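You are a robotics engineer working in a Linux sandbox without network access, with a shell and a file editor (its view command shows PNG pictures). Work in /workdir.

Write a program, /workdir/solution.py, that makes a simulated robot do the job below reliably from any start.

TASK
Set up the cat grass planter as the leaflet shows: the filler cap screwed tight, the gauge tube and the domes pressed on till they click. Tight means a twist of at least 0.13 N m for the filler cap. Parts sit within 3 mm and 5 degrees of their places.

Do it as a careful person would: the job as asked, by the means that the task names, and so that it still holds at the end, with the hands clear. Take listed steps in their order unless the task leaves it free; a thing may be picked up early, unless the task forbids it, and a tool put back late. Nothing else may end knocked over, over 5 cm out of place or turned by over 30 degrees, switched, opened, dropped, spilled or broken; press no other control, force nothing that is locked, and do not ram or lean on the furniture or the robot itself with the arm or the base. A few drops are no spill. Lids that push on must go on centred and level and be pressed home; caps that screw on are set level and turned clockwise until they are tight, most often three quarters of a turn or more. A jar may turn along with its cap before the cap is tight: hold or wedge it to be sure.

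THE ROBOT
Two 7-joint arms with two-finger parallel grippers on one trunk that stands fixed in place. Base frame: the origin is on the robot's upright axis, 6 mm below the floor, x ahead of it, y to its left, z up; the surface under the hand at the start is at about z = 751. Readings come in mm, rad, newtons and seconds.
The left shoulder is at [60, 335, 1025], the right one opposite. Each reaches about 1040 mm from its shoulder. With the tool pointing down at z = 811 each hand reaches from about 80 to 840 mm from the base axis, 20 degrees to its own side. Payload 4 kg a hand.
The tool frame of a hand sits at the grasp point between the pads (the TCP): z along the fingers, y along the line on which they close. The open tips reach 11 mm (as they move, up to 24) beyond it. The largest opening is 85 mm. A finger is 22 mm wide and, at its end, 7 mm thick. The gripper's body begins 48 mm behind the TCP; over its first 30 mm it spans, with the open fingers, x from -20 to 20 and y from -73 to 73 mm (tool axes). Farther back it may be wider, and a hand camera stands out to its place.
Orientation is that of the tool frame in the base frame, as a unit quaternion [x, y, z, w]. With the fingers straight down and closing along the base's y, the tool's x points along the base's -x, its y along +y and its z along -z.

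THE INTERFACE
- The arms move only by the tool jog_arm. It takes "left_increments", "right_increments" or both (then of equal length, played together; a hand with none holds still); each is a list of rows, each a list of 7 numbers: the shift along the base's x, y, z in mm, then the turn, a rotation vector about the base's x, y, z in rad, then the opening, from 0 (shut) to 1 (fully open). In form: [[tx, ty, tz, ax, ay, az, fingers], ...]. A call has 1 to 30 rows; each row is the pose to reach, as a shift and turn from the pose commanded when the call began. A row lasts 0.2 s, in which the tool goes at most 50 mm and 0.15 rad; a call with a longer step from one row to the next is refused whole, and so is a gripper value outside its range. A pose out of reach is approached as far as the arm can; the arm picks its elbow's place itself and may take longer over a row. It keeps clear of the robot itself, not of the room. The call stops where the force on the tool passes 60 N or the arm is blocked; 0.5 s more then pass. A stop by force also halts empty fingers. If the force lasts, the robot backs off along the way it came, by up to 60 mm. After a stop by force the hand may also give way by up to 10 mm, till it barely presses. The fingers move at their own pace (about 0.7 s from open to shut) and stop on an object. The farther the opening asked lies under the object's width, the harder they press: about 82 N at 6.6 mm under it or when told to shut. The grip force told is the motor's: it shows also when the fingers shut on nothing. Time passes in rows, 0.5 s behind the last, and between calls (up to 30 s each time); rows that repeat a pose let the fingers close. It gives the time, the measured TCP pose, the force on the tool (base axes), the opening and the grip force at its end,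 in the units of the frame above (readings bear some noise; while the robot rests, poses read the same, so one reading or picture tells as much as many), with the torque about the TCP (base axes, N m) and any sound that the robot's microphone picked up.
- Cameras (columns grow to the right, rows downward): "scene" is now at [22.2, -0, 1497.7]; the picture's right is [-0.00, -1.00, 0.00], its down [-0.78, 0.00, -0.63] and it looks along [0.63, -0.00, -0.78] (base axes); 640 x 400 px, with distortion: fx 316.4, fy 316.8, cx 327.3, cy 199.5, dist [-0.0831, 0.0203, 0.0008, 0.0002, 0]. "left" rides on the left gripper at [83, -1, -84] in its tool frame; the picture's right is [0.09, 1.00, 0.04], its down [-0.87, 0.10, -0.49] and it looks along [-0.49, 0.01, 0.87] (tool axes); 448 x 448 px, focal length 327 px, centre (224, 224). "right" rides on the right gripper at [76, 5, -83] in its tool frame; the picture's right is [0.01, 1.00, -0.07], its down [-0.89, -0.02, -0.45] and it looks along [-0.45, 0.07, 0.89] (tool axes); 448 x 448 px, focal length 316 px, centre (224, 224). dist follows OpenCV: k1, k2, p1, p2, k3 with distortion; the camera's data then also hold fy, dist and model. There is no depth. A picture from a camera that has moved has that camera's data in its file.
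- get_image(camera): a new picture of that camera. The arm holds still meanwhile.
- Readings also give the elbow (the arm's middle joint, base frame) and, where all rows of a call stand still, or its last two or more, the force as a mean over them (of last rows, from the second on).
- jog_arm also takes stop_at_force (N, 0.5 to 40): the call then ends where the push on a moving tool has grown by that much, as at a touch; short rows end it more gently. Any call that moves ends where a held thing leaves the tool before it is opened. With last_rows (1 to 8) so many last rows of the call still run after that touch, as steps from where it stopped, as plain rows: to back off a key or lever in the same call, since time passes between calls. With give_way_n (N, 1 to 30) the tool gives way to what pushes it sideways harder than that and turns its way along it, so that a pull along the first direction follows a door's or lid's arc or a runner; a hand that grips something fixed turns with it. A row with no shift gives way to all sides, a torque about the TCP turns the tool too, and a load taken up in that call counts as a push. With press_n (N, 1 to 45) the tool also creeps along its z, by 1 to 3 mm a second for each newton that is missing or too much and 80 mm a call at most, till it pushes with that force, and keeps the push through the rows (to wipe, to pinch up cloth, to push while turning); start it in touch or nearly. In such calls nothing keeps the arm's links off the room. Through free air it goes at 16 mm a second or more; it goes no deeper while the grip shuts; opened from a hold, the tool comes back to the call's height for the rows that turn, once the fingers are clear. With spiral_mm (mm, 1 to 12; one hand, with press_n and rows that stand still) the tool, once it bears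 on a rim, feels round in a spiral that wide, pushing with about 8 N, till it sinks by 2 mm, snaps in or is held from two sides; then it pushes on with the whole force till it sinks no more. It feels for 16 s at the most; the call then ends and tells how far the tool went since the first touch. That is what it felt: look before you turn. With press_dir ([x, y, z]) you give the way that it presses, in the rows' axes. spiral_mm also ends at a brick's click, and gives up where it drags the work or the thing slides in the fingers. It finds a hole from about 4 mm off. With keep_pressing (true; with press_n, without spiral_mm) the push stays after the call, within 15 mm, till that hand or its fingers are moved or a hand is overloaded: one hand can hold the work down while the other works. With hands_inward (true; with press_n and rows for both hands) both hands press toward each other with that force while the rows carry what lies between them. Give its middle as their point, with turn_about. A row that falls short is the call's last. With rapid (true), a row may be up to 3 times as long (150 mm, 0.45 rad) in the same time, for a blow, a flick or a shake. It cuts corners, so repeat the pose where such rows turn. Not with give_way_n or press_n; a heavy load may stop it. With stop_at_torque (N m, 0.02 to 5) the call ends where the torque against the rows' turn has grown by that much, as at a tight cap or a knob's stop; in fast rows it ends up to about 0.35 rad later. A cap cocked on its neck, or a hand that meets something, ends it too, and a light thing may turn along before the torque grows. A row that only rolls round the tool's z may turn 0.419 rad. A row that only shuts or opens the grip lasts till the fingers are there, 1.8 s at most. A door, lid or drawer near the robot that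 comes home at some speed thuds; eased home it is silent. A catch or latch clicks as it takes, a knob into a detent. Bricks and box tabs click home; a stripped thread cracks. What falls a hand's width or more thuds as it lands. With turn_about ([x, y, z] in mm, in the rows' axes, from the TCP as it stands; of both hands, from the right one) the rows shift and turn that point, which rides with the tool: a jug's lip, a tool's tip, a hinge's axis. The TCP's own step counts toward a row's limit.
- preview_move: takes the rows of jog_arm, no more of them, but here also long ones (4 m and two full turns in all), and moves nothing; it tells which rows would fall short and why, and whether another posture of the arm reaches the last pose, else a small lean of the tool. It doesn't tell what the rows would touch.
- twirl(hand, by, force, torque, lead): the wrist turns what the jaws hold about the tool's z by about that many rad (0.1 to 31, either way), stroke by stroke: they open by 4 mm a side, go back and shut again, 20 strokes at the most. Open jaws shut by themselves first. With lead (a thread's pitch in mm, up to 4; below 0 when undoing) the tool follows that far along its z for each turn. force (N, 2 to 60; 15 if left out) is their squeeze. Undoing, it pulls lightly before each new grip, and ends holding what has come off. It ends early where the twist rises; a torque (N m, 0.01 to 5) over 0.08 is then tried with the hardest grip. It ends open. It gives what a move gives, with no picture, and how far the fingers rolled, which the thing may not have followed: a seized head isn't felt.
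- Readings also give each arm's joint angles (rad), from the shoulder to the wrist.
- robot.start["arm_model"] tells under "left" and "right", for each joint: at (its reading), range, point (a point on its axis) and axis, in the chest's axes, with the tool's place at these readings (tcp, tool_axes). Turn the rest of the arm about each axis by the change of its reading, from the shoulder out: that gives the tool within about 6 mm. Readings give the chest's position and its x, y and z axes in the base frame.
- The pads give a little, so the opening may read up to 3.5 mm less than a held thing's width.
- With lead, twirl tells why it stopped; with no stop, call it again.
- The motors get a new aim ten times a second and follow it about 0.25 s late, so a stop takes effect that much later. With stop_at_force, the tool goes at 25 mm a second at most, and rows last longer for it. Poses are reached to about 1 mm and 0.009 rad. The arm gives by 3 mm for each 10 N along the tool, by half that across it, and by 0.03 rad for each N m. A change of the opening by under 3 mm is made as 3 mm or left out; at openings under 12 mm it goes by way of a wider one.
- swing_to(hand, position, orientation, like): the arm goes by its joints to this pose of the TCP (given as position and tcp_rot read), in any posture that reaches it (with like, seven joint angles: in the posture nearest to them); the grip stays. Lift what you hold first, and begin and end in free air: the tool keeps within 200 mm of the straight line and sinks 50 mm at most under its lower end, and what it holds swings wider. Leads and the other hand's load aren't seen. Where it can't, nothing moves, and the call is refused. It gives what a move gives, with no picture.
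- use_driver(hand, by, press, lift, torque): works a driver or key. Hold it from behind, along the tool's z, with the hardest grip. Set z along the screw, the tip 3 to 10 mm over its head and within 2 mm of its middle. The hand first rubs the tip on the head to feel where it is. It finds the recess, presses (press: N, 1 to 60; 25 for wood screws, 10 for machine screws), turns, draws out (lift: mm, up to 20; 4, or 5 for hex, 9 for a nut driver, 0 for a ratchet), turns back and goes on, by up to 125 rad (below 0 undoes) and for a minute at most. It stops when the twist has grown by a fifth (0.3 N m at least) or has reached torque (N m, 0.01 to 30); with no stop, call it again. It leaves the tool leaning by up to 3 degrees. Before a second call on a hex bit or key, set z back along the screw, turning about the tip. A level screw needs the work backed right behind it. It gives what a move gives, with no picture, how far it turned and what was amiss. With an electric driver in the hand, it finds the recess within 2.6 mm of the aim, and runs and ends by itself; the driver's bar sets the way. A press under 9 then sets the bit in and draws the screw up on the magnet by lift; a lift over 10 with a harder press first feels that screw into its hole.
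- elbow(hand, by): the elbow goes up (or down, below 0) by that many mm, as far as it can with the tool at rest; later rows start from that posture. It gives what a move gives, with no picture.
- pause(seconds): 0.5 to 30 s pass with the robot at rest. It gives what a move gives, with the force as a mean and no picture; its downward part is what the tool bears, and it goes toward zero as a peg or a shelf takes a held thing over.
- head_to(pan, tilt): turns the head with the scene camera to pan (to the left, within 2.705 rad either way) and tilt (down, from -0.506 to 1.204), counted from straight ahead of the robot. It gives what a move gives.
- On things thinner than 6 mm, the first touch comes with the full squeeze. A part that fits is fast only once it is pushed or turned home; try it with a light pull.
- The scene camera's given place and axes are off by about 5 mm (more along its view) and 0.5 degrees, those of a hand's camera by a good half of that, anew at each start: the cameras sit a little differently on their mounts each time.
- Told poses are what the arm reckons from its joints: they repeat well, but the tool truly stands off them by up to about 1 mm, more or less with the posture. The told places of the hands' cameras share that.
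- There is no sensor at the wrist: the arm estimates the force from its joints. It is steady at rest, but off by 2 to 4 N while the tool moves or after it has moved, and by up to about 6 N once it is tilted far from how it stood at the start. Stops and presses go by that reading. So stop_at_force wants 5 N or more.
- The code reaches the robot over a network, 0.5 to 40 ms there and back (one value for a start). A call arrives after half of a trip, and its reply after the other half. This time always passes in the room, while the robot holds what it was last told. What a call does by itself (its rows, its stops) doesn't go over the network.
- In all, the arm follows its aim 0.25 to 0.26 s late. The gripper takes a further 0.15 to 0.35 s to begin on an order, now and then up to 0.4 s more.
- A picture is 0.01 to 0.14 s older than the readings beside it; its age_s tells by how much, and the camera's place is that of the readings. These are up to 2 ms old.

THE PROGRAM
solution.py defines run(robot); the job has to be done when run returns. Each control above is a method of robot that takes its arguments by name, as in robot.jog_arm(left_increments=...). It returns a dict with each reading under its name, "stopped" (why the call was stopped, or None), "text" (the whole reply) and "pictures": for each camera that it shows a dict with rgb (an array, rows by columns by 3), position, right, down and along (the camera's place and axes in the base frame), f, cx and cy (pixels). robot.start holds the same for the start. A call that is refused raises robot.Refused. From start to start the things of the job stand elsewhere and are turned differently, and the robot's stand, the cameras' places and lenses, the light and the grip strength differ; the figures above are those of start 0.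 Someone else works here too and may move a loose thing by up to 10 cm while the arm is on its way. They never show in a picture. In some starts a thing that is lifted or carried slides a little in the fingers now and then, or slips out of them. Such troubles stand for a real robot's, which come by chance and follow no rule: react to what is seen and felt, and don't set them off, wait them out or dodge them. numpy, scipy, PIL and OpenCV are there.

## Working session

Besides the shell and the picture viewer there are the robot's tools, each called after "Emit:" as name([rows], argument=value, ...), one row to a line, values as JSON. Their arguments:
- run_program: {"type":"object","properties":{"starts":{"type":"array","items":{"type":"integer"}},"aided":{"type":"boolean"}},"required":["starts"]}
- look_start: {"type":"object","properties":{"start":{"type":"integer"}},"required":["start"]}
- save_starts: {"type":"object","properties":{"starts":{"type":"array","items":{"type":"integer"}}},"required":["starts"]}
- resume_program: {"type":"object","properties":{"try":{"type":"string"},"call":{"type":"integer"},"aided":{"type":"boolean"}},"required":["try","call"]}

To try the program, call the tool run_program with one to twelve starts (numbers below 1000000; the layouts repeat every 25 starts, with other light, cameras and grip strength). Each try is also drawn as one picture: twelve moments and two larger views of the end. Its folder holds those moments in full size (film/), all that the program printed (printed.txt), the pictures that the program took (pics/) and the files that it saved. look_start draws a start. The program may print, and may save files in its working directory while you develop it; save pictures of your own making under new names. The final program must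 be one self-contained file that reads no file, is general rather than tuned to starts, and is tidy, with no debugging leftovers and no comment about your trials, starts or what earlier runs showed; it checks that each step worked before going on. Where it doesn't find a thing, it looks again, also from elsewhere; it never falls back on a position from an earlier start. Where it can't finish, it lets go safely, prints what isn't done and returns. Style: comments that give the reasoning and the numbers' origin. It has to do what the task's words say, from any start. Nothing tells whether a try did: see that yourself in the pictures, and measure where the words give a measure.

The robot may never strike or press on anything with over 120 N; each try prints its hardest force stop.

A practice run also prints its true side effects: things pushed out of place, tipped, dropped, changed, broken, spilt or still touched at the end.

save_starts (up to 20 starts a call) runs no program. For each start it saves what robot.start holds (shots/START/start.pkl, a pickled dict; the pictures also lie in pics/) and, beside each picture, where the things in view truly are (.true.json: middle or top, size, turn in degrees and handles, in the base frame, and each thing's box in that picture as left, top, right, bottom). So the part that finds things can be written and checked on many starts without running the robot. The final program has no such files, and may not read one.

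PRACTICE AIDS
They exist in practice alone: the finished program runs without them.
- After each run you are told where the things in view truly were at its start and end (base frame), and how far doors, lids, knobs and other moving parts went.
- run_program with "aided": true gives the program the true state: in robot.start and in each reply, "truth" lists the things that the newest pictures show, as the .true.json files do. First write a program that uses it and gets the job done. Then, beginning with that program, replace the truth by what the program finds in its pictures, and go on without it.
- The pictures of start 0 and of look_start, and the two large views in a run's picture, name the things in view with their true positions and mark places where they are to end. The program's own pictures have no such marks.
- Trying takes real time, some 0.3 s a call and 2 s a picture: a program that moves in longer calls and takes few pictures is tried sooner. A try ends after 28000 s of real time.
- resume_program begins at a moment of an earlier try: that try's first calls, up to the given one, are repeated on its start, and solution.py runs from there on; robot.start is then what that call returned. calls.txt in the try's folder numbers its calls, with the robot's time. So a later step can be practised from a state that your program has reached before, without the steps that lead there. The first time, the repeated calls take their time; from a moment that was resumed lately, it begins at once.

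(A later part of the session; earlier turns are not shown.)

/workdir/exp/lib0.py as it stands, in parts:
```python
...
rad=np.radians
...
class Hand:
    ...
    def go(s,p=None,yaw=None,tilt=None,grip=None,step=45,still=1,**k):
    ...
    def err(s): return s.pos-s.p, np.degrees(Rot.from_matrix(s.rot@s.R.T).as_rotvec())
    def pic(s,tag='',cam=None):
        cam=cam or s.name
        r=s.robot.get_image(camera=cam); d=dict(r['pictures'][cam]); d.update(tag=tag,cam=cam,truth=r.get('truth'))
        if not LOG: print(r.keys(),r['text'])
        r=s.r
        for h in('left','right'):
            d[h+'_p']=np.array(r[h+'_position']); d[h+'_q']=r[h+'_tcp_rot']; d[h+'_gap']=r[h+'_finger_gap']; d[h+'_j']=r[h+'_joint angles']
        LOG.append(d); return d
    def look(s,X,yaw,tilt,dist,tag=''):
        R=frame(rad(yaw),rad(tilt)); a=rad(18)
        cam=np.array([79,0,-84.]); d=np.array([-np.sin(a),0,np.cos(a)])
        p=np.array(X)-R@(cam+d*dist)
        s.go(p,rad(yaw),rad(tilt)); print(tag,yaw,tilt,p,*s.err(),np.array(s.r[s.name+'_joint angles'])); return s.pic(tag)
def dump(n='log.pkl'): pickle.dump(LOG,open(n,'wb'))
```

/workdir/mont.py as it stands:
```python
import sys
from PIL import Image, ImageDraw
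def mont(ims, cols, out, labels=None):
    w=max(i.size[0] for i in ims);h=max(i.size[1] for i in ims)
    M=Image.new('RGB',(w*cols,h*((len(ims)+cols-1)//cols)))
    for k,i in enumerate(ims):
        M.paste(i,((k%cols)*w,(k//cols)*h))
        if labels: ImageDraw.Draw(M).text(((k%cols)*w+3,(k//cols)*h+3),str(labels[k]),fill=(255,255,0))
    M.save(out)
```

Emit:
run_program(starts=[0])

```text
start 0: the program ran to its end; ended at 200 s after 136 calls; force stops 0; side effects: none; picture: runs/006_start0/film.png
truly, at the start (base frame, mm): level float middle [497.0, 163.0, 799.0], turned 62.0 degrees; bamboo deck middle [534.0, 10.0, 774.0], turned -88.0 degrees; seed pot middle [521.0, 217.0, 789.0], turned 97.0 degrees; seeded peat pellet middle [677.0, -172.0, 793.0], turned -107.0 degrees; seed pot middle [678.0, 333.0, 789.0], turned -117.0 degrees; seeded peat pellet middle [658.0, -295.0, 793.0], turned -20.0 degrees; seed pot middle [533.0, 302.0, 789.0], turned -82.0 degrees; seeded peat pellet middle [539.0, -324.0, 793.0], turned -22.0 degrees; filler cap middle [575.0, 328.0, 768.0], turned -110.0 degrees; gauge tube middle [665.0, -227.0, 772.0], turned 173.0 degrees; sprouting dome middle [711.0, 409.0, 777.0], turned 106.0 degrees; sprouting dome middle [529.0, 426.0, 777.0], turned -38.0 degrees; sprouting dome middle [646.0, -362.0, 777.0], turned 150.0 degrees; grass trough middle [660.0, 32.0, 790.0], turned -92.0 degrees; planter work board middle [660.0, 32.0, 761.0], turned -92.0 degrees
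truly, at the end (base frame, mm): level float middle [497.0, 163.0, 799.0], turned 62.0 degrees; bamboo deck middle [534.0, 10.0, 774.0], turned -88.0 degrees; seed pot middle [521.0, 217.0, 789.0], turned 97.0 degrees; seeded peat pellet middle [677.0, -172.0, 793.0], turned -107.0 degrees; seed pot middle [678.0, 333.0, 789.0], turned -117.0 degrees; seeded peat pellet middle [658.0, -295.0, 793.0], turned -20.0 degrees; seed pot middle [533.0, 302.0, 789.0], turned -82.0 degrees; seeded peat pellet middle [539.0, -324.0, 793.0], turned -22.0 degrees; filler cap middle [575.0, 328.0, 768.0], turned -110.0 degrees; gauge tube middle [665.0, -227.0, 772.0], turned 173.0 degrees; sprouting dome middle [711.0, 409.0, 777.0], turned 106.0 degrees; sprouting dome middle [529.0, 426.0, 777.0], turned -38.0 degrees; sprouting dome middle [646.0, -362.0, 777.0], turned 150.0 degrees; grass trough middle [660.0, 32.0, 790.0], turned -92.0 degrees; planter work board middle [660.0, 32.0, 761.0], turned -92.0 degrees; tea towel middle [431.0, 818.0, 889.0], its own corners [[269.0, 937.0, 887.0], [270.0, 933.0, 888.0], [277.0, 934.0, 890.0], [282.0, 934.0, 892.0]], 27% lying open
-0.1 ] [ 0.2  -0.08  0.01] [-0.1   0.52 -0.72  2.23  2.26  0.5  -2.23]
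tube 20 20 [ 614.04 -245.55  915.89] [-0.44 -0.65 -0.39] [-0.06  0.11  0.11] [ 0.57  0.57  0.71  1.72  2.41 -0.75 -2.3 ]
tube 100 5 [ 668.02 -244.13  915.28] [ 0.08  0.03 -0.08] [-0.05  0.14 -0.25] [ 0.27  0.86  0.42  1.    2.73 -1.36 -1.29]
  !! right short [ 659.87 -213.7   915.28] [ 661.2 -219.7  914.9] None 
tube -70 5 [ 659.05 -210.66  915.28] [0. 0. 0.] [0. 0. 0.] [ 0.73  1.31  1.83  1.17  1.71 -1.82 -3.06]
tube 0 0 [ 660.16 -227.    916.25] [ 0.34 -0.7   0.25] [-0.11 -0.11  0.  ] [ 0.66  1.23  1.65  1.06  1.84 -1.8  -2.69]
tube 20 45 [ 557.4  -266.16  888.4 ] [ 0.1  -0.14  0.1 ] [ 0.1  -0.14 -0.01] [ 0.88  1.18  1.66  2.37  1.16 -1.59 -1.24]
pellet 20 20 [ 488.04 -342.55  936.89] [-0.14 -0.05  0.71] [-0.02  0.   -0.01] [ 0.81  1.06  1.93  2.09  1.84 -1.64 -1.44]
pellet 100 5 [ 542.02 -341.13  936.28] [ 0.18 -0.77  0.32] [ 0.2   0.07 -0.01] [ 0.65  1.02  1.59  1.55  2.09 -1.68 -0.48]
  !! right short [ 533.05 -307.66  936.28] [ 533.1 -312.2  937. ] None 
pellet -70 5 [ 533.05 -307.66  936.28] [0. 0. 0.] [0. 0. 0.] [ 0.74  1.42  2.16  1.66  1.79 -2.05 -3.06]
pellet 0 0 [ 534.16 -324.    937.25] [-0.56  0.1  -0.75] [-0.11  0.11 -0.11] [ 0.77  1.09  1.73  1.61  2.06 -1.7  -2.23]
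  !! right short [ 431.4  -363.16  909.4 ] [ 444.7 -357.6  913.4] None 
pellet 20 45 [ 431.4  -363.16  909.4 ] [0. 0. 0.] [0. 0. 0.] [ 0.68  0.55  1.54  2.53  1.56 -1.11 -0.87]
dome 20 20 [ 595.04 -380.55  920.89] [ 0.16 -0.75 -0.89] [0.03 0.24 0.13] [ 0.58  0.86  1.4   1.76  1.9  -1.27 -1.67]
dome 100 5 [ 649.02 -379.13  920.28] [ 0.88 -0.27 -0.78] [-0.46  0.16  0.33] [ 0.32  0.98  1.11  1.1   2.25 -1.56 -0.78]
  !! right short [ 640.05 -345.66  920.28] [ 641.9 -351.6  919.5] None 
dome -70 5 [ 640.05 -345.66  920.28] [0. 0. 0.] [0. 0. 0.] [ 0.56  1.35  1.92  1.29  1.69 -1.88 -3.05]
dome 0 0 [ 641.16 -362.    921.25] [0.14 0.1  0.45] [-0.11  0.34 -0.23] [ 0.49  1.2   1.65  1.18  1.89 -1.78 -2.4 ]
dome 20 45 [ 538.4  -401.16  893.4 ] [ 0.3  -0.34  0.1 ] [-0.03 -0.01 -0.07] [ 0.41  0.97  1.47  2.31  1.34 -1.59 -0.87]
trM 30 20 [611.52   4.01 993.86] [-0.02  0.29 -0.56] [-0.06  0.32 -0.1 ] [ 1.17  1.06  1.66  1.28  1.82 -1.52 -2.46]
trM 80 20 [650.28 -23.13 993.86] [ 0.72 -0.37 -0.36] [-0.11  0.22 -0.1 ] [ 0.78  1.03  1.38  0.94  1.76 -1.73 -1.65]
  !! right short [572.56  47.42 981.2 ] [580.6  39.8 982.3] None 
trM -10 30 [572.56  47.42 981.2 ] [0. 0. 0.] [0. 0. 0.] [ 1.38  1.34  2.03  1.4   1.7  -1.55 -3.06]
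```

```bash
cd /workdir; ls runs/006_start0; head -42 runs/006_start0/printed.txt | cut -c1-170
```

```text
calls.txt
film
film.png
log.pkl
pics
printed.txt
solution.py
dict_keys(['stopped', 'text', 'taken', 'pictures']) taken
trL -20 20 [610.4  149.14 993.86] [ 0.1  -0.34 -0.16] [ 0.28  0.07 -0.07] [ 0.1   0.47 -0.32  1.5   0.2   0.85 -0.12]
trL -80 10 [658.31 156.62 961.03] [-0.21 -0.12 -0.03] [-0.09 -0.1   0.1 ] [-0.05  0.84 -0.62  0.99  0.31  1.33  0.96]
trL 50 10 [645.63 109.3  961.03] [-0.03  0.   -0.13] [ 0.02  0.01 -0.01] [ 0.46  0.79  0.04  0.95  0.14  1.35 -1.33]
trL -20 40 [551.27 170.67 963.03] [0.33 0.53 0.57] [ 0.11 -0.05 -0.18] [ 0.08  0.27 -0.25  2.14  0.59  0.06 -0.52]
trM -20 20 [607.4   51.14 993.86] [-0.4  -0.14 -0.56] [ 0.03 -0.14 -0.23] [ 0.41  0.54 -0.13  1.38  0.16  0.89 -0.24]
trM -80 10 [655.31  58.62 961.03] [ 0.19 -0.32 -0.33] [ 0.16 -0.17  0.04] [ 0.2   0.88 -0.44  0.85  0.2   1.36  0.89]
trM 50 10 [642.63  11.3  961.03] [ 0.27 -0.5  -0.53] [ 0.34 -0.09 -0.2 ] [ 0.64  0.95  0.19  0.64  0.02  1.53 -1.4 ]
trM -20 40 [548.27  72.67 963.03] [-0.27  0.33  0.47] [-0.01 -0.25  0.04] [ 0.71  0.32  0.19  2.04  0.65  0.11 -0.82]
trR -35 30 [590.08 -33.84 942.07] [ 0.12  0.34 -0.17] [ 0.05 -0.01  0.2 ] [ 0.36  0.6  -0.38  1.57  0.46  0.52 -0.36]
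deckL -20 20 [479.04 143.55 923.89] [-0.44  1.15 -0.09] [ 0.17  0.09 -0.09] [ 0.15  0.32 -0.36  2.01  0.32  0.5  -0.38]
deckL -100 0 [530.84 129.76 924.25] [-0.24  0.64 -0.35] [-0.19 -0.31  0.02] [-0.04  0.71 -0.78  1.45  0.52  1.19  0.93]
deckL 70 0 [528.35 120.46 924.25] [-0.35  0.04  0.45] [-0.22 -0.29 -0.11] [ 0.39  0.58 -0.04  1.46  0.02  1.1  -1.66]
deckL 0 -10 [550.29 125.   922.9 ] [-0.59 -0.1  -0.3 ] [ 0.23  0.1  -0.02] [ 0.18  0.78 -0.37  1.16  0.18  1.4  -0.52]
deckM -20 20 [483.04  28.55 923.89] [0.06 0.15 0.01] [-0.02 -0.22  0.01] [ 0.44  0.45 -0.34  1.81  0.48  0.63 -0.73]
deckM -100 0 [534.84  14.76 924.25] [-0.34  0.04 -0.55] [-0.01 -0.16  0.02] [ 0.22  0.84 -0.78  1.2   0.57  1.32  0.78]
deckM 70 0 [532.35   5.46 924.25] [-0.05 -0.16  0.15] [0.03 0.16 0.21] [ 0.56  0.72 -0.09  1.2   0.06  1.23 -1.87]
deckM 0 -10 [554.29  10.   922.9 ] [-0.19 -0.6  -0.5 ] [ 0.25 -0.02  0.21] [ 0.39  0.92 -0.37  0.87  0.19  1.53 -0.67]
deckR -20 20 [487.04 -86.45 923.89] [-0.44 -0.45  0.51] [ 0.02 -0.11 -0.1 ] [ 0.65  0.61 -0.33  1.52  0.53  0.8  -0.88]
deckR -100 15 [545.29 -63.63 918.09] [ 0.01  0.13 -0.39] [-0.23  0.28  0.14] [ 0.17  0.95 -0.93  1.12  0.53  1.19  0.8 ]
deckR 70 15 [ 523.63 -144.47  918.09] [ 0.37 -0.23 -0.19] [ 0.19 -0.02 -0.05] [ 0.9   1.18 -0.01  0.28  0.24  1.81 -2.08]
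deckR 0 5 [ 520.61 -105.    923.28] [ 0.09  0.3  -0.08] [ 0.12  0.19 -0.22] [ 0.64  0.86 -0.35  0.98  0.34  1.29 -0.95]
float -20 20 [446.04 181.55 943.89] [-0.54  0.15  0.11] [ 0.2  -0.26  0.05] [-0.04  0.2  -0.48  2.11  0.24  0.52 -0.25]
float -100 0 [497.84 167.76 944.25] [ 0.16 -0.66  0.05] [ 0.18  0.15 -0.14] [-0.16  0.62 -0.84  1.57  0.49  1.19  0.96]
float 70 0 [495.35 158.46 944.25] [ 0.15 -0.46 -0.05] [ 0.16 -0.03  0.05] [ 0.3   0.47 -0.11  1.58  0.06  1.09 -1.65]
float 0 -10 [517.29 163.   942.9 ] [-0.09 -0.4  -0.3 ] [ 0.1   0.33 -0.12] [ 0.09  0.67 -0.41  1.31  0.18  1.37 -0.49]
pot -20 20 [470.04 235.55 933.89] [-0.74  0.25  0.31] [ 0.07 -0.12  0.25] [-0.28  0.24 -0.55  2.1   0.2   0.49 -0.05]
pot -100 0 [521.84 221.76 934.25] [ 0.46 -0.16  0.05] [ 0.07 -0.09  0.02] [-0.28  0.64 -0.84  1.56  0.51  1.17  1.08]
pot 70 0 [519.35 212.46 934.25] [-0.05 -0.06  0.05] [-0.09 -0.07  0.05] [ 0.18  0.5  -0.1   1.58  0.05  1.07 -1.52]
pot 0 -10 [541.29 217.   932.9 ] [ 0.01 -0.5  -0.  ] [ 0.23 -0.13 -0.02] [ 0.    0.69 -0.38  1.3   0.19  1.36 -0.38]
cap -20 20 [524.04 346.55 913.89] [-0.14  0.15  0.21] [-0.14 -0.34 -0.13] [-0.61  0.41 -0.61  1.98  0.18  0.5   0.28]
cap -100 0 [575.84 332.76 914.25] [-0.04 -0.46  0.05] [ 0.03  0.32 -0.14] [-0.46  0.76 -0.84  1.43  0.58  1.21  1.3 ]
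cap 70 0 [573.35 323.46 914.25] [-0.45 -0.36  0.35] [ 0.07 -0.09 -0.11] [-0.04  0.6  -0.09  1.47  0.06  1.07 -1.28]
cap 0 -10 [595.29 328.   912.9 ] [ 0.41 -0.3  -0.1 ] [ 0.12 -0.13  0.1 ] [-0.18  0.81 -0.39  1.14  0.26  1.42 -0.18]
dome -20 20 [478.04 444.55 920.89] [ 0.06 -0.05  0.41] [-0.03 -0.24 -0.01] [-1.03  0.4  -0.76  2.01  0.1   0.56  0.62]
dome -100 0 [529.84 430.76 921.25] [-0.24 -0.36 -0.45] [ 0.25  0.06 -0.14] [-0.73  0.7  -0.89  1.56  0.58  1.17  1.47]
dome 70 0 [527.35 421.46 921.25] [-0.05 -0.26  0.15] [-0.09 -0.07  0.05] [-0.3   0.52 -0.15  1.59  0.09  1.03 -1.11]
dome 0 -10 [549.29 426.   919.9 ] [-0.09 -0.3  -0.5 ] [0.02 0.1  0.23] [-0.41  0.73 -0.44  1.3   0.3   1.36 -0.05]
trR 20 20 [605.04 -98.55 943.89] [-0.14 -0.05 -0.29] [-0.06  0.11  0.11] [-0.04  0.66 -0.76  1.53  0.69  0.85 -0.58]
trR 100 5 [659.02 -97.13 943.28] [-0.12 -0.17 -0.68] [ 0.19  0.24 -0.16] [ 0.03  1.06 -1.04  0.78  0.77  1.57  1.06]
trR -70 5 [650.05 -63.66 943.28] [-0.65  0.16  0.12] [-0.14 -0.22 -0.11] [ 0.33  0.96 -0.44  0.72  0.44  1.53 -1.84]
trR 0 0 [651.16 -80.   944.25] [ 0.44  0.1  -0.35] [0.11 0.   0.  ] [ 0.18  0.99 -0.72  0.76  0.58  1.54 -0.65]
```

View /workdir/runs/006_start0/film.png

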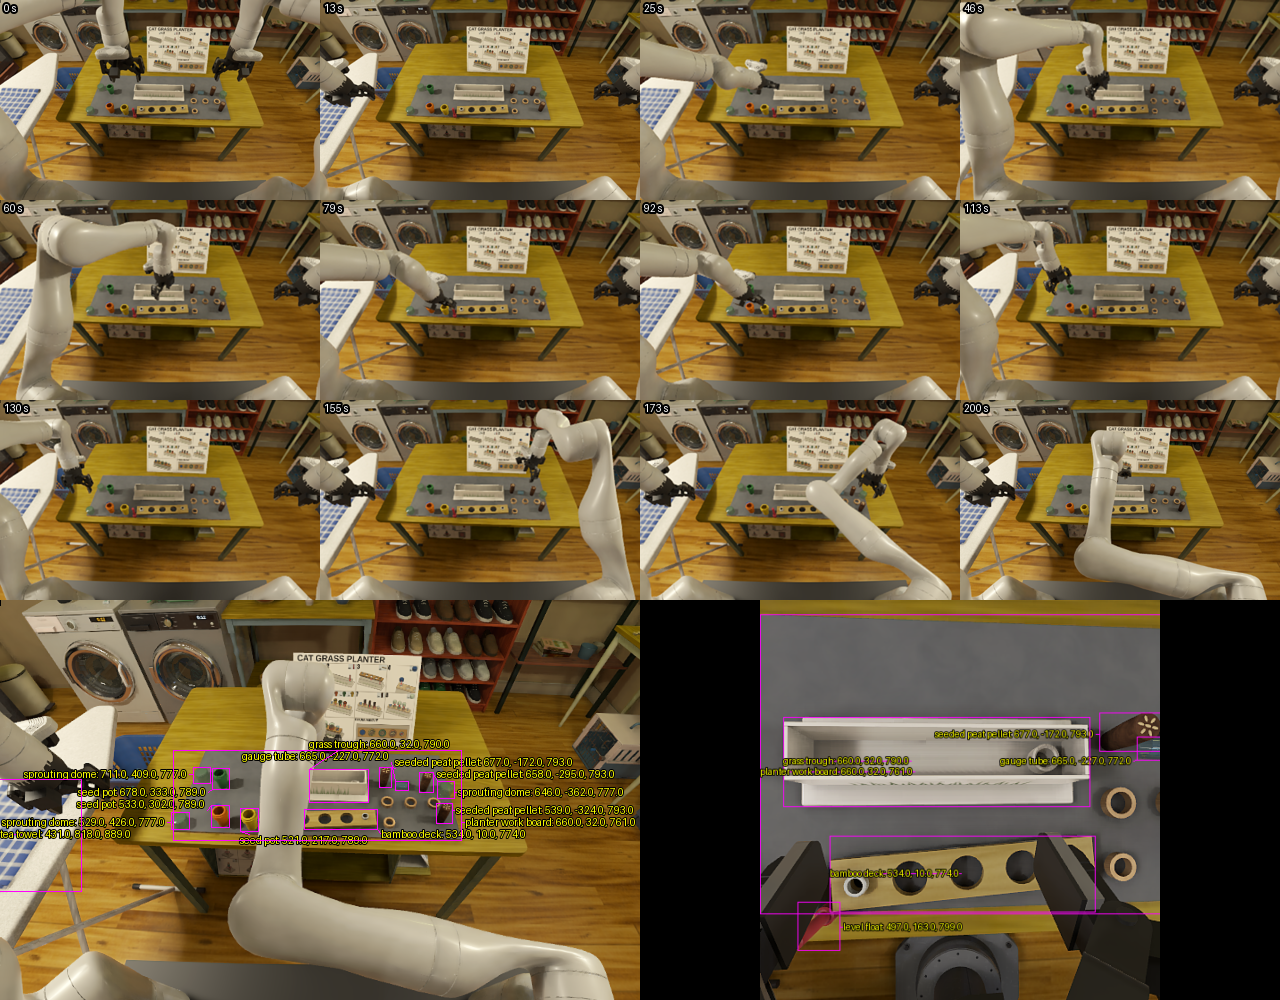

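```bash
cd /workdir; cat > vu.py <<'E'
import pickle,numpy as np,cv2
from mont import *
def proj(d,X):
    v=np.asarray(X,float)-d['position']; z=v@d['along']
    return np.stack([d['cx']+d['f']*(v@d['right'])/z,d['cy']+d['f']*(v@d['down'])/z],-1)
def crop(d,X,half,out=360):
    u,v=proj(d,X); r=half*d['f']/((np.asarray(X)-d['position'])@d['along'])
    return Image.fromarray(d['rgb']).crop((int(u-r),int(v-r),int(u+r),int(v+r))).resize((out,out),Image.BICUBIC)
E
python3 -c "
from vu import *
L=pickle.load(open('runs/006_start0/log.pkl','rb'))
ims=[crop(d,[665,-227,772],32,300) for d in L if d['tag']=='tube']
ims+=[crop(d,[646,-362,777],36,300) for d in L if d['tag']=='dome' and d['cam']=='right']
ims+=[crop(d,[575,328,768],30,300) for d in L if d['tag']=='cap']+[crop(L[9],[656,-84,790],45,300)]
ims+=[crop(d,[497,163,799],50,300) for d in L if d['tag']=='float']+[crop(d,[530,125,780],40,300) for d in L if d['tag']=='deckL'][:1]
mont(ims,5,'pics/a.png')
"
```

```text
(no output)
```

View /workdir/pics/a.png

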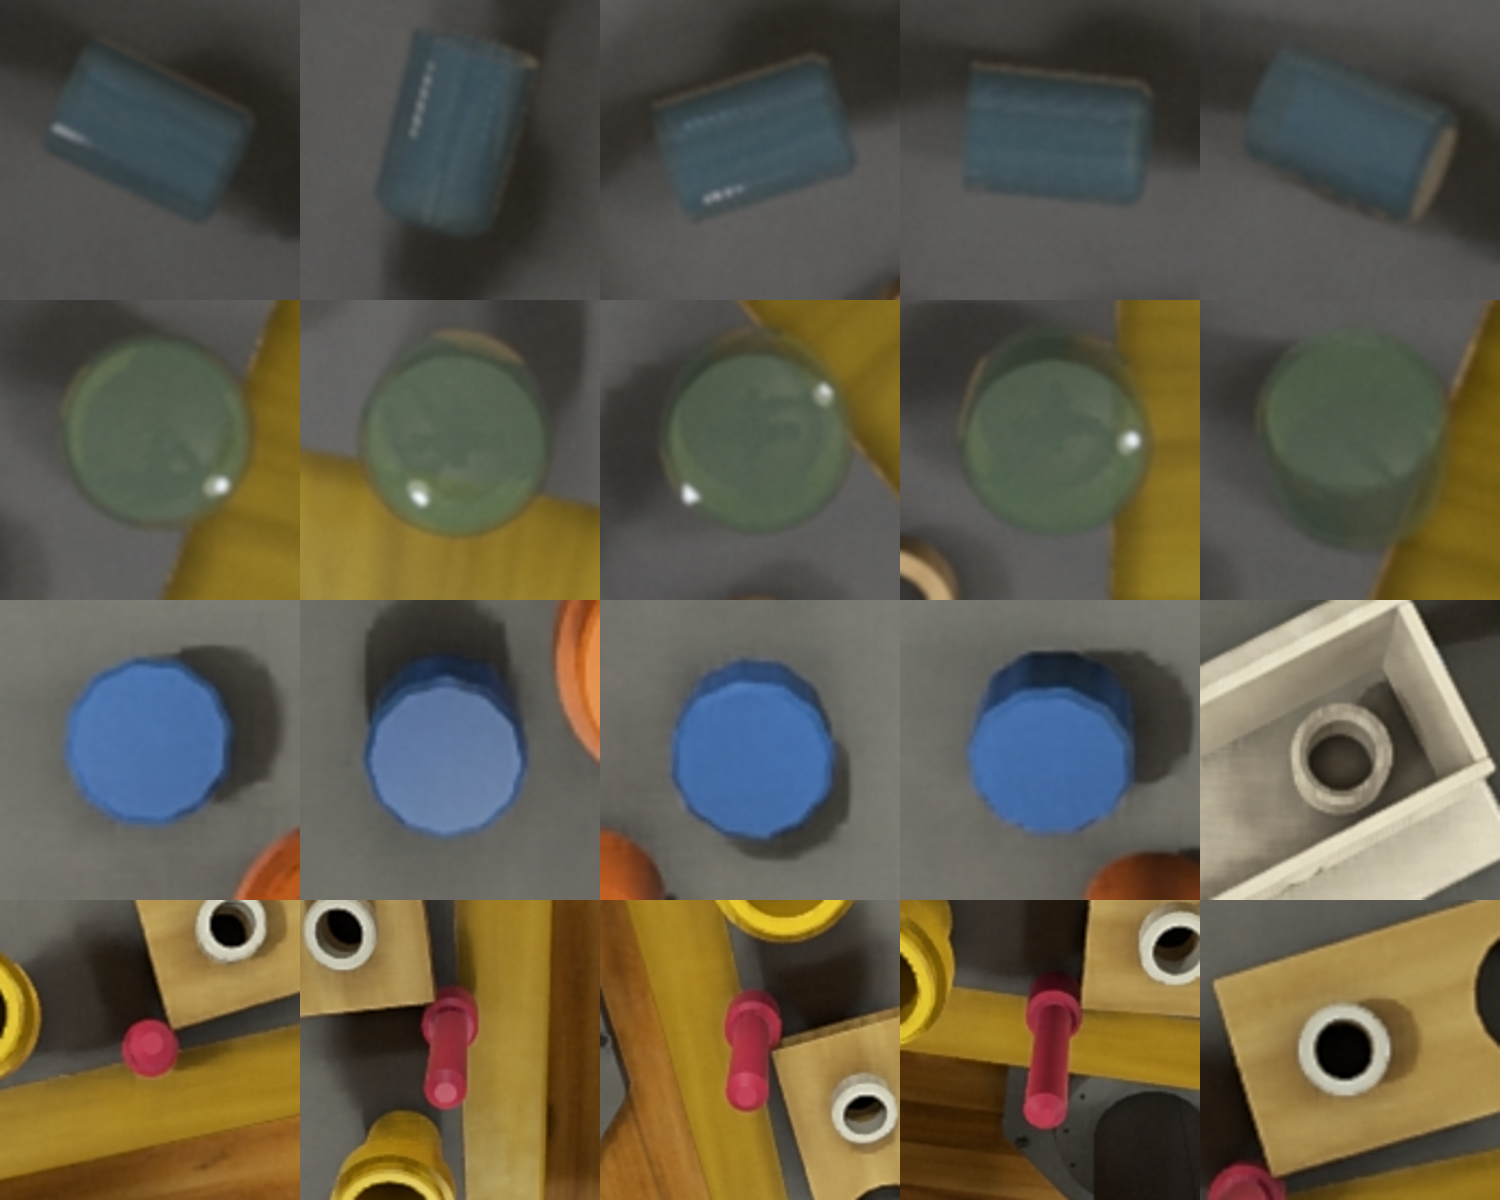

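```bash
cd /workdir; cat > exp/e2.py <<'E'
def tip(gap): return 11+57.15*np.cos(np.arcsin((gap/2-5)/57.15))-43.1
def run(robot):
    L,R=Hand(robot,'left'),Hand(robot,'right')
    R.go([450,-300,1050],rad(20),rad(10)); L.go([450,300,1050],rad(-20),rad(10))
    def pick(H,X,top,w,yaw,depth=14,under=2.0):
        z=top-depth+tip(w)
        H.go([X[0],X[1],z+110],rad(yaw),0,grip=min(1,(w+24)/85))
        H.go([X[0],X[1],z],step=25,still=2); H.pic('pre')
        H.go(grip=(w-under)/85,still=3); print('grip',w,H.gap,H.r[H.name+'_gripper_force'],H.force,H.err())
        H.go([X[0],X[1],z+130],step=30); H.pic('held')
        return z
    def put(H,X,z,w,yaw):
        H.go([X[0],X[1],z+130],rad(yaw),0); H.go([X[0],X[1],z+0.5],step=20,still=2); H.go(grip=min(1,(w+24)/85),still=3); H.go([X[0],X[1],z+130])
    def show(H,O,tag,yaw,dist=0,drop=35):
        sg=1 if H is L else -1
        H.go([560,sg*110,1080],rad(yaw),0)
        for tilt,dz,d in [(115,0,135),(135,0,150)]:
            O.look([560,sg*110,1080-drop],sg*62,tilt if False else 0,0) if False else None
        return
    # the looking hand lies level, pointing across
    def side(O,X,d,tilt,tag):
        sg=1 if O is R else -1
        O.look(X,sg*60,tilt,d,tag)
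    R.go([430,-200,1050],rad(60),rad(20))
    S=np.array([600,130,1120.])
    for tag,X,top,w,yaw,h in [('float',[497,163],839,13,-45,80),('pot',[521,217],818,42,0,59),('cap',[575,328],777,31,-60,18),('dome',[529,426],794,44,0,35),('deck',[534,10],777,54,-88,30)]:
        z=pick(L,X,top,w,yaw,depth=12 if tag!='cap' else 8,under=2.5 if tag!='deck' else 5)
        mid=z-(top-h/2)
        L.go(S,rad(60 if tag!='deck' else -30),0); L.pic(tag+'_own')
        C=S-[0,0,mid]
        side(R,C,190 if tag!='deck' else 260,105,tag)
        side(R,C,190 if tag!='deck' else 260,125,tag)
        if tag=='deck':
            L.go(S,rad(60-180+25),0); side(R,C,330,130,tag)
        R.go([430,-200,1050],rad(60),rad(90))
        put(L,X,z,w,yaw)
    dump()
E
cat exp/lib0.py exp/e2.py > solution.py
```

```text
(no output)
```

Emit:
run_program(starts=[0])

```text
start 0: the program ran to its end; ended at 151 s after 93 calls; force stops 0; side effects: none; picture: runs/007_start0/film.png
truly, at the start (base frame, mm): level float middle [497.0, 163.0, 799.0], turned 62.0 degrees; bamboo deck middle [534.0, 10.0, 774.0], turned -88.0 degrees; seed pot middle [521.0, 217.0, 789.0], turned 97.0 degrees; seeded peat pellet middle [677.0, -172.0, 793.0], turned -107.0 degrees; seed pot middle [678.0, 333.0, 789.0], turned -117.0 degrees; seeded peat pellet middle [658.0, -295.0, 793.0], turned -20.0 degrees; seed pot middle [533.0, 302.0, 789.0], turned -82.0 degrees; seeded peat pellet middle [539.0, -324.0, 793.0], turned -22.0 degrees; filler cap middle [575.0, 328.0, 768.0], turned -110.0 degrees; gauge tube middle [665.0, -227.0, 772.0], turned 173.0 degrees; sprouting dome middle [711.0, 409.0, 777.0], turned 106.0 degrees; sprouting dome middle [529.0, 426.0, 777.0], turned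 -38.0 degrees; sprouting dome middle [646.0, -362.0, 777.0], turned 150.0 degrees; grass trough middle [660.0, 32.0, 790.0], turned -92.0 degrees; planter work board middle [660.0, 32.0, 761.0], turned -92.0 degrees
truly, at the end (base frame, mm): level float middle [497.0, 164.0, 799.0], turned 61.0 degrees; bamboo deck middle [535.0, 10.0, 774.0], turned -88.0 degrees; seed pot middle [521.0, 217.0, 789.0], turned 97.0 degrees; seeded peat pellet middle [677.0, -172.0, 793.0], turned -107.0 degrees; seed pot middle [678.0, 333.0, 789.0], turned -117.0 degrees; seeded peat pellet middle [658.0, -295.0, 793.0], turned -20.0 degrees; seed pot middle [557.0, 230.0, 779.0], turned 68.0 degrees; filler cap middle [576.0, 328.0, 768.0], turned -110.0 degrees; gauge tube middle [665.0, -227.0, 772.0], turned 173.0 degrees; sprouting dome middle [711.0, 409.0, 777.0], turned 106.0 degrees; sprouting dome middle [529.0, 426.0, 777.0], turned -37.0 degrees; sprouting dome middle [646.0, -362.0, 777.0], turned 150.0 degrees; grass trough middle [660.0, 32.0, 790.0], turned -92.0 degrees; planter work board middle [660.0, 32.0, 761.0], turned -92.0 degrees; planter leaflet middle [967.0, -92.0, 884.0], turned -93.0 degrees
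dict_keys(['stopped', 'text', 'taken', 'pictures']) taken
grip 13 12.0 5.9 [ 0.7 -0.4  0.6] (array([0.8 , 0.  , 0.57]), array([ 0.17, -0.19,  0.08]))
float 60 105 [ 555.92   53.66 1022.35] [ 0.08  0.04 -0.15] [ 0.14  0.06 -0.05] [-0.42  2.12 -1.77  2.07  0.18 -0.46  1.96]
float 60 125 [566.21  71.48 994.89] [-0.11  0.22 -0.29] [-0.14 -0.24  0.03] [-0.34  2.2  -1.55  1.75  1.69 -0.6   0.63]
grip 42 43.5 31.4 [ 0.2 -1.5  0.5] (array([ 0.3 , -0.1 ,  0.54]), array([ 0.  ,  0.  , -0.11]))
pot 60 105 [ 555.92   53.66 1035.11] [ 0.48 -0.56  0.69] [-0.06 -0.15  0.17] [-0.43  1.64 -1.34  2.08  0.78 -0.74  1.  ]
pot 60 125 [ 566.21   71.48 1007.65] [ 0.09 -0.08 -0.45] [ 0.04  0.16 -0.02] [-0.32  2.   -1.36  1.78  1.5  -0.84  0.66]
  !! left short [575.   328.   793.08] [578.1 326.4 805.5] None 
  !! left short [578.1 326.4 805.5] [581.  326.3 808.8] None 
grip 31 35.2 56.8 [ 1.4 -0.7 24.3] (array([0., 0., 0.]), array([0., 0., 0.]))
  !! left short [575.   328.   923.08] [569.5 329.6 907.3] None 
cap 60 105 [ 555.92   53.66 1050.3 ] [-0.32  0.04  0.  ] [-0.12 -0.19  0.09] [-0.41  1.53 -1.28  2.09  0.79 -0.83  0.89]
cap 60 125 [ 566.21   71.48 1022.84] [-0.31 -0.28 -0.24] [ 0.08 -0.22 -0.03] [-0.29  1.86 -1.25  1.8   1.4  -1.    0.65]
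  !! left short [575.   328.   793.58] [579.2 326.2 808.1] None 
  !! left short [579.2 326.2 808.1] [578.4 328.9 802.6] None 
  !! left short [575.   328.   923.08] [570.6 327.6 914.5] None 
grip 44 44.0 17.2 [ 0.3 -0.5  2.1] (array([ 1.1 , -0.7 , -0.16]), array([-0.11, -0.11, -0.23]))
dome 60 105 [ 555.92   53.66 1047.41] [-0.02 -0.66 -0.41] [-0.24  0.03  0.07] [-0.38  1.41 -1.15  2.09  0.84 -0.94  0.74]
dome 60 125 [ 566.21   71.48 1019.95] [ 0.29 -0.38 -0.45] [-0.1   0.2  -0.22] [-0.26  1.77 -1.14  1.8   1.34 -1.12  0.62]
grip 54 54.0 47.6 [-1.2  0.3 -0.9] (array([ 0.4 , -0.6 , -0.25]), array([ 0.08,  0.24, -0.06]))
deck 60 105 [ 520.97   -6.88 1055.39] [-0.27 -0.52 -0.59] [ 0.17  0.   -0.09] [-0.5   1.32 -1.05  2.26  0.93 -1.05  0.66]
deck 60 125 [ 532.74   13.5  1003.8 ] [ 0.36 -0.7  -0.7 ] [ 0.01 -0.09  0.22] [-0.37  1.73 -0.98  1.94  1.41 -1.25  0.62]
deck 60 130 [504.58 -35.27 966.21] [-0.08  0.27 -0.61] [-0.2  -0.12 -0.04] [-0.45  1.84 -0.87  1.92  1.63 -1.36  0.58]
```

```bash
cd /workdir; python3 -c "
from vu import *
L=pickle.load(open('runs/007_start0/log.pkl','rb'))
print([(i,d['tag']) for i,d in enumerate(L)])
ims=[Image.fromarray(d['rgb']) for d in L if d['cam']=='right']+[Image.fromarray(d['rgb']) for d in L if d['tag'] in('held',)]
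mont(ims,4,'pics/a.png')
"
```

```text
[(0, 'pre'), (1, 'held'), (2, 'float_own'), (3, 'float'), (4, 'float'), (5, 'pre'), (6, 'held'), (7, 'pot_own'), (8, 'pot'), (9, 'pot'), (10, 'pre'), (11, 'held'), (12, 'cap_own'), (13, 'cap'), (14, 'cap'), (15, 'pre'), (16, 'held'), (17, 'dome_own'), (18, 'dome'), (19, 'dome'), (20, 'pre'), (21, 'held'), (22, 'deck_own'), (23, 'deck'), (24, 'deck'), (25, 'deck')]
```

View /workdir/pics/a.png

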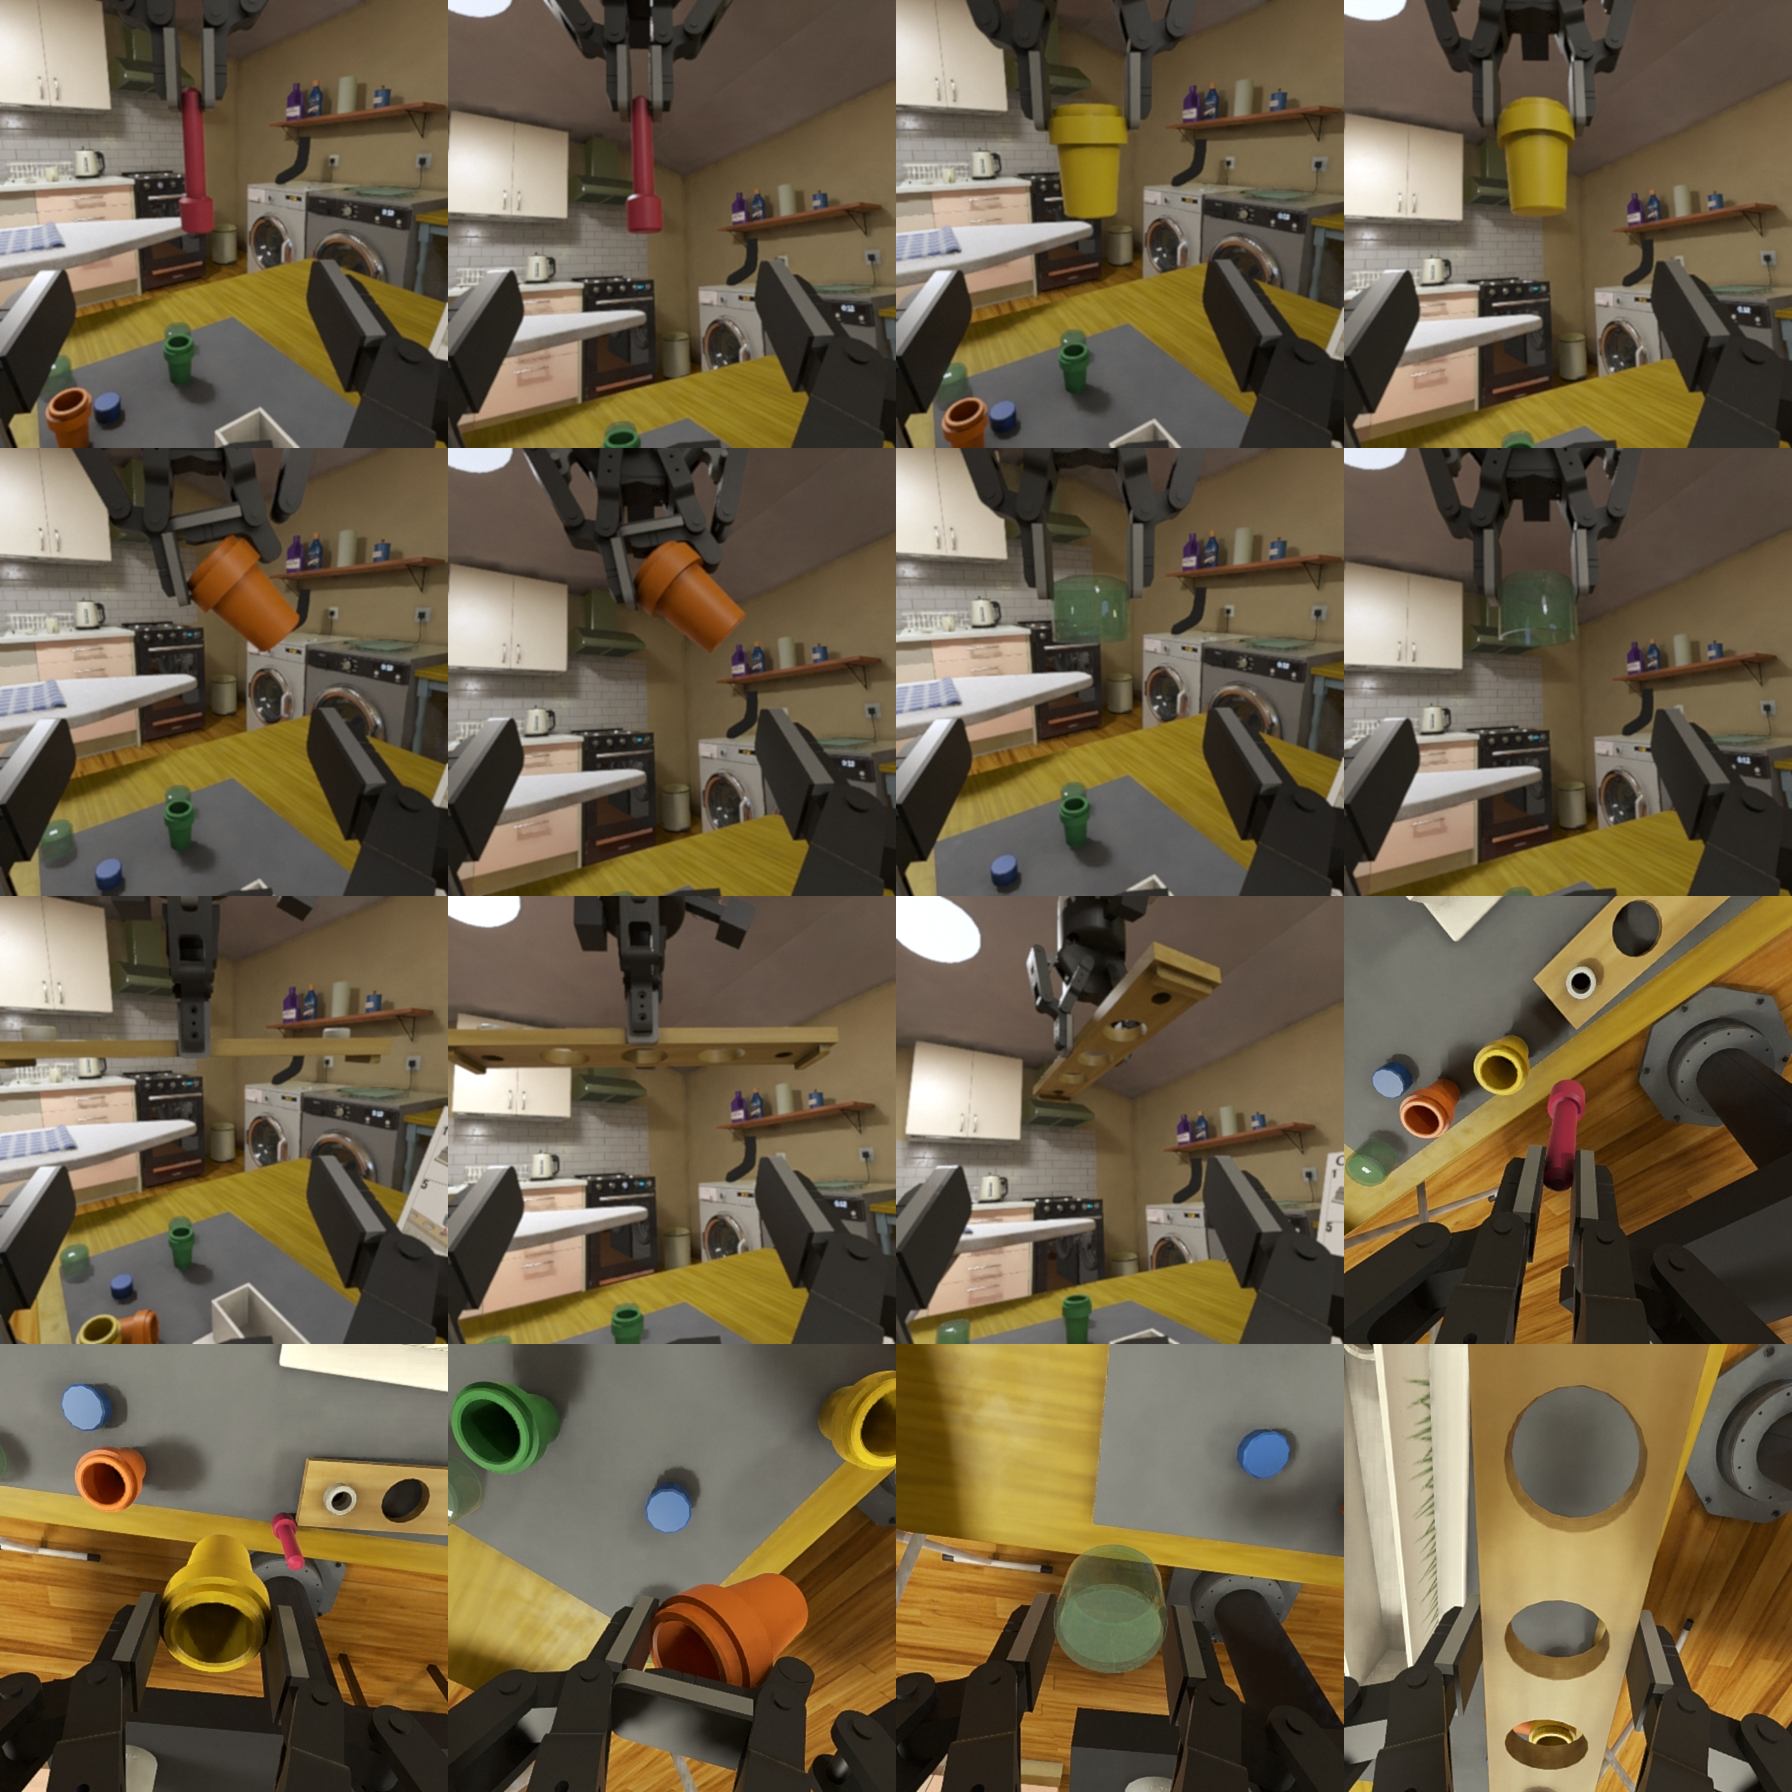

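```bash
cd /workdir; cat >> vu.py <<'E'
def rect(d,O,ex,ey,xr,yr,s=6,grid=10):
    xs=np.arange(xr[0],xr[1],1/s); ys=np.arange(yr[1],yr[0],-1/s)
    X=np.asarray(O)+xs[None,:,None]*np.asarray(ex)+ys[:,None,None]*np.asarray(ey)
    uv=proj(d,X).astype(np.float32)
    im=cv2.remap(d['rgb'],uv[...,0]-.5,uv[...,1]-.5,cv2.INTER_CUBIC); ov=im.copy()
    for x in range(int(np.ceil(xr[0]/grid))*grid,xr[1],grid):
        u=int((x-xr[0])*s); cv2.line(ov,(u,0),(u,len(ys)),(0,255,255),1); cv2.putText(im,str(x),(u+1,10),0,.35,(255,255,255),1)
    for y in range(int(np.ceil(yr[0]/grid))*grid,yr[1],grid):
        v=int((yr[1]-y)*s); cv2.line(ov,(0,v),(len(xs),v),(0,255,255),1); cv2.putText(im,str(y),(0,v-1),0,.35,(255,255,255),1)
    return Image.fromarray(cv2.addWeighted(im,.75,ov,.25,0))
E
python3 -c "
from vu import *
L=pickle.load(open('runs/007_start0/log.pkl','rb'))
ims=[]
for i in (3,8,18):
    d=L[i]; O=d['left_p']; v=O-d['position']; print(v); v[2]=0; v/=np.linalg.norm(v)
    ims.append(rect(d,O,[v[1],-v[0],0],[0,0,1],(-45,45),(-100,20),s=7))
mont(ims,3,'pics/a.png')
d=L[24];O=d['left_p']; a=np.radians(-30)
a_=rect(d,O,[np.cos(a),np.sin(a),0],[0,0,1],(-160,160),(-50,140),s=4)
d=L[23]
b_=rect(d,O,[np.cos(a),np.sin(a),0],[0,0,1],(-160,160),(-50,30),s=4)
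M=Image.new('RGB',(1280,760+320));M.paste(a_,(0,0));M.paste(b_,(0,760));M.point(lambda v:255*(v/255)**.6).save('pics/b.png')
"
```

```text
[ 89.9 166.4  46.1]
[ 89.5 166.5  33.2]
[ 90.8 165.8  20.8]
```

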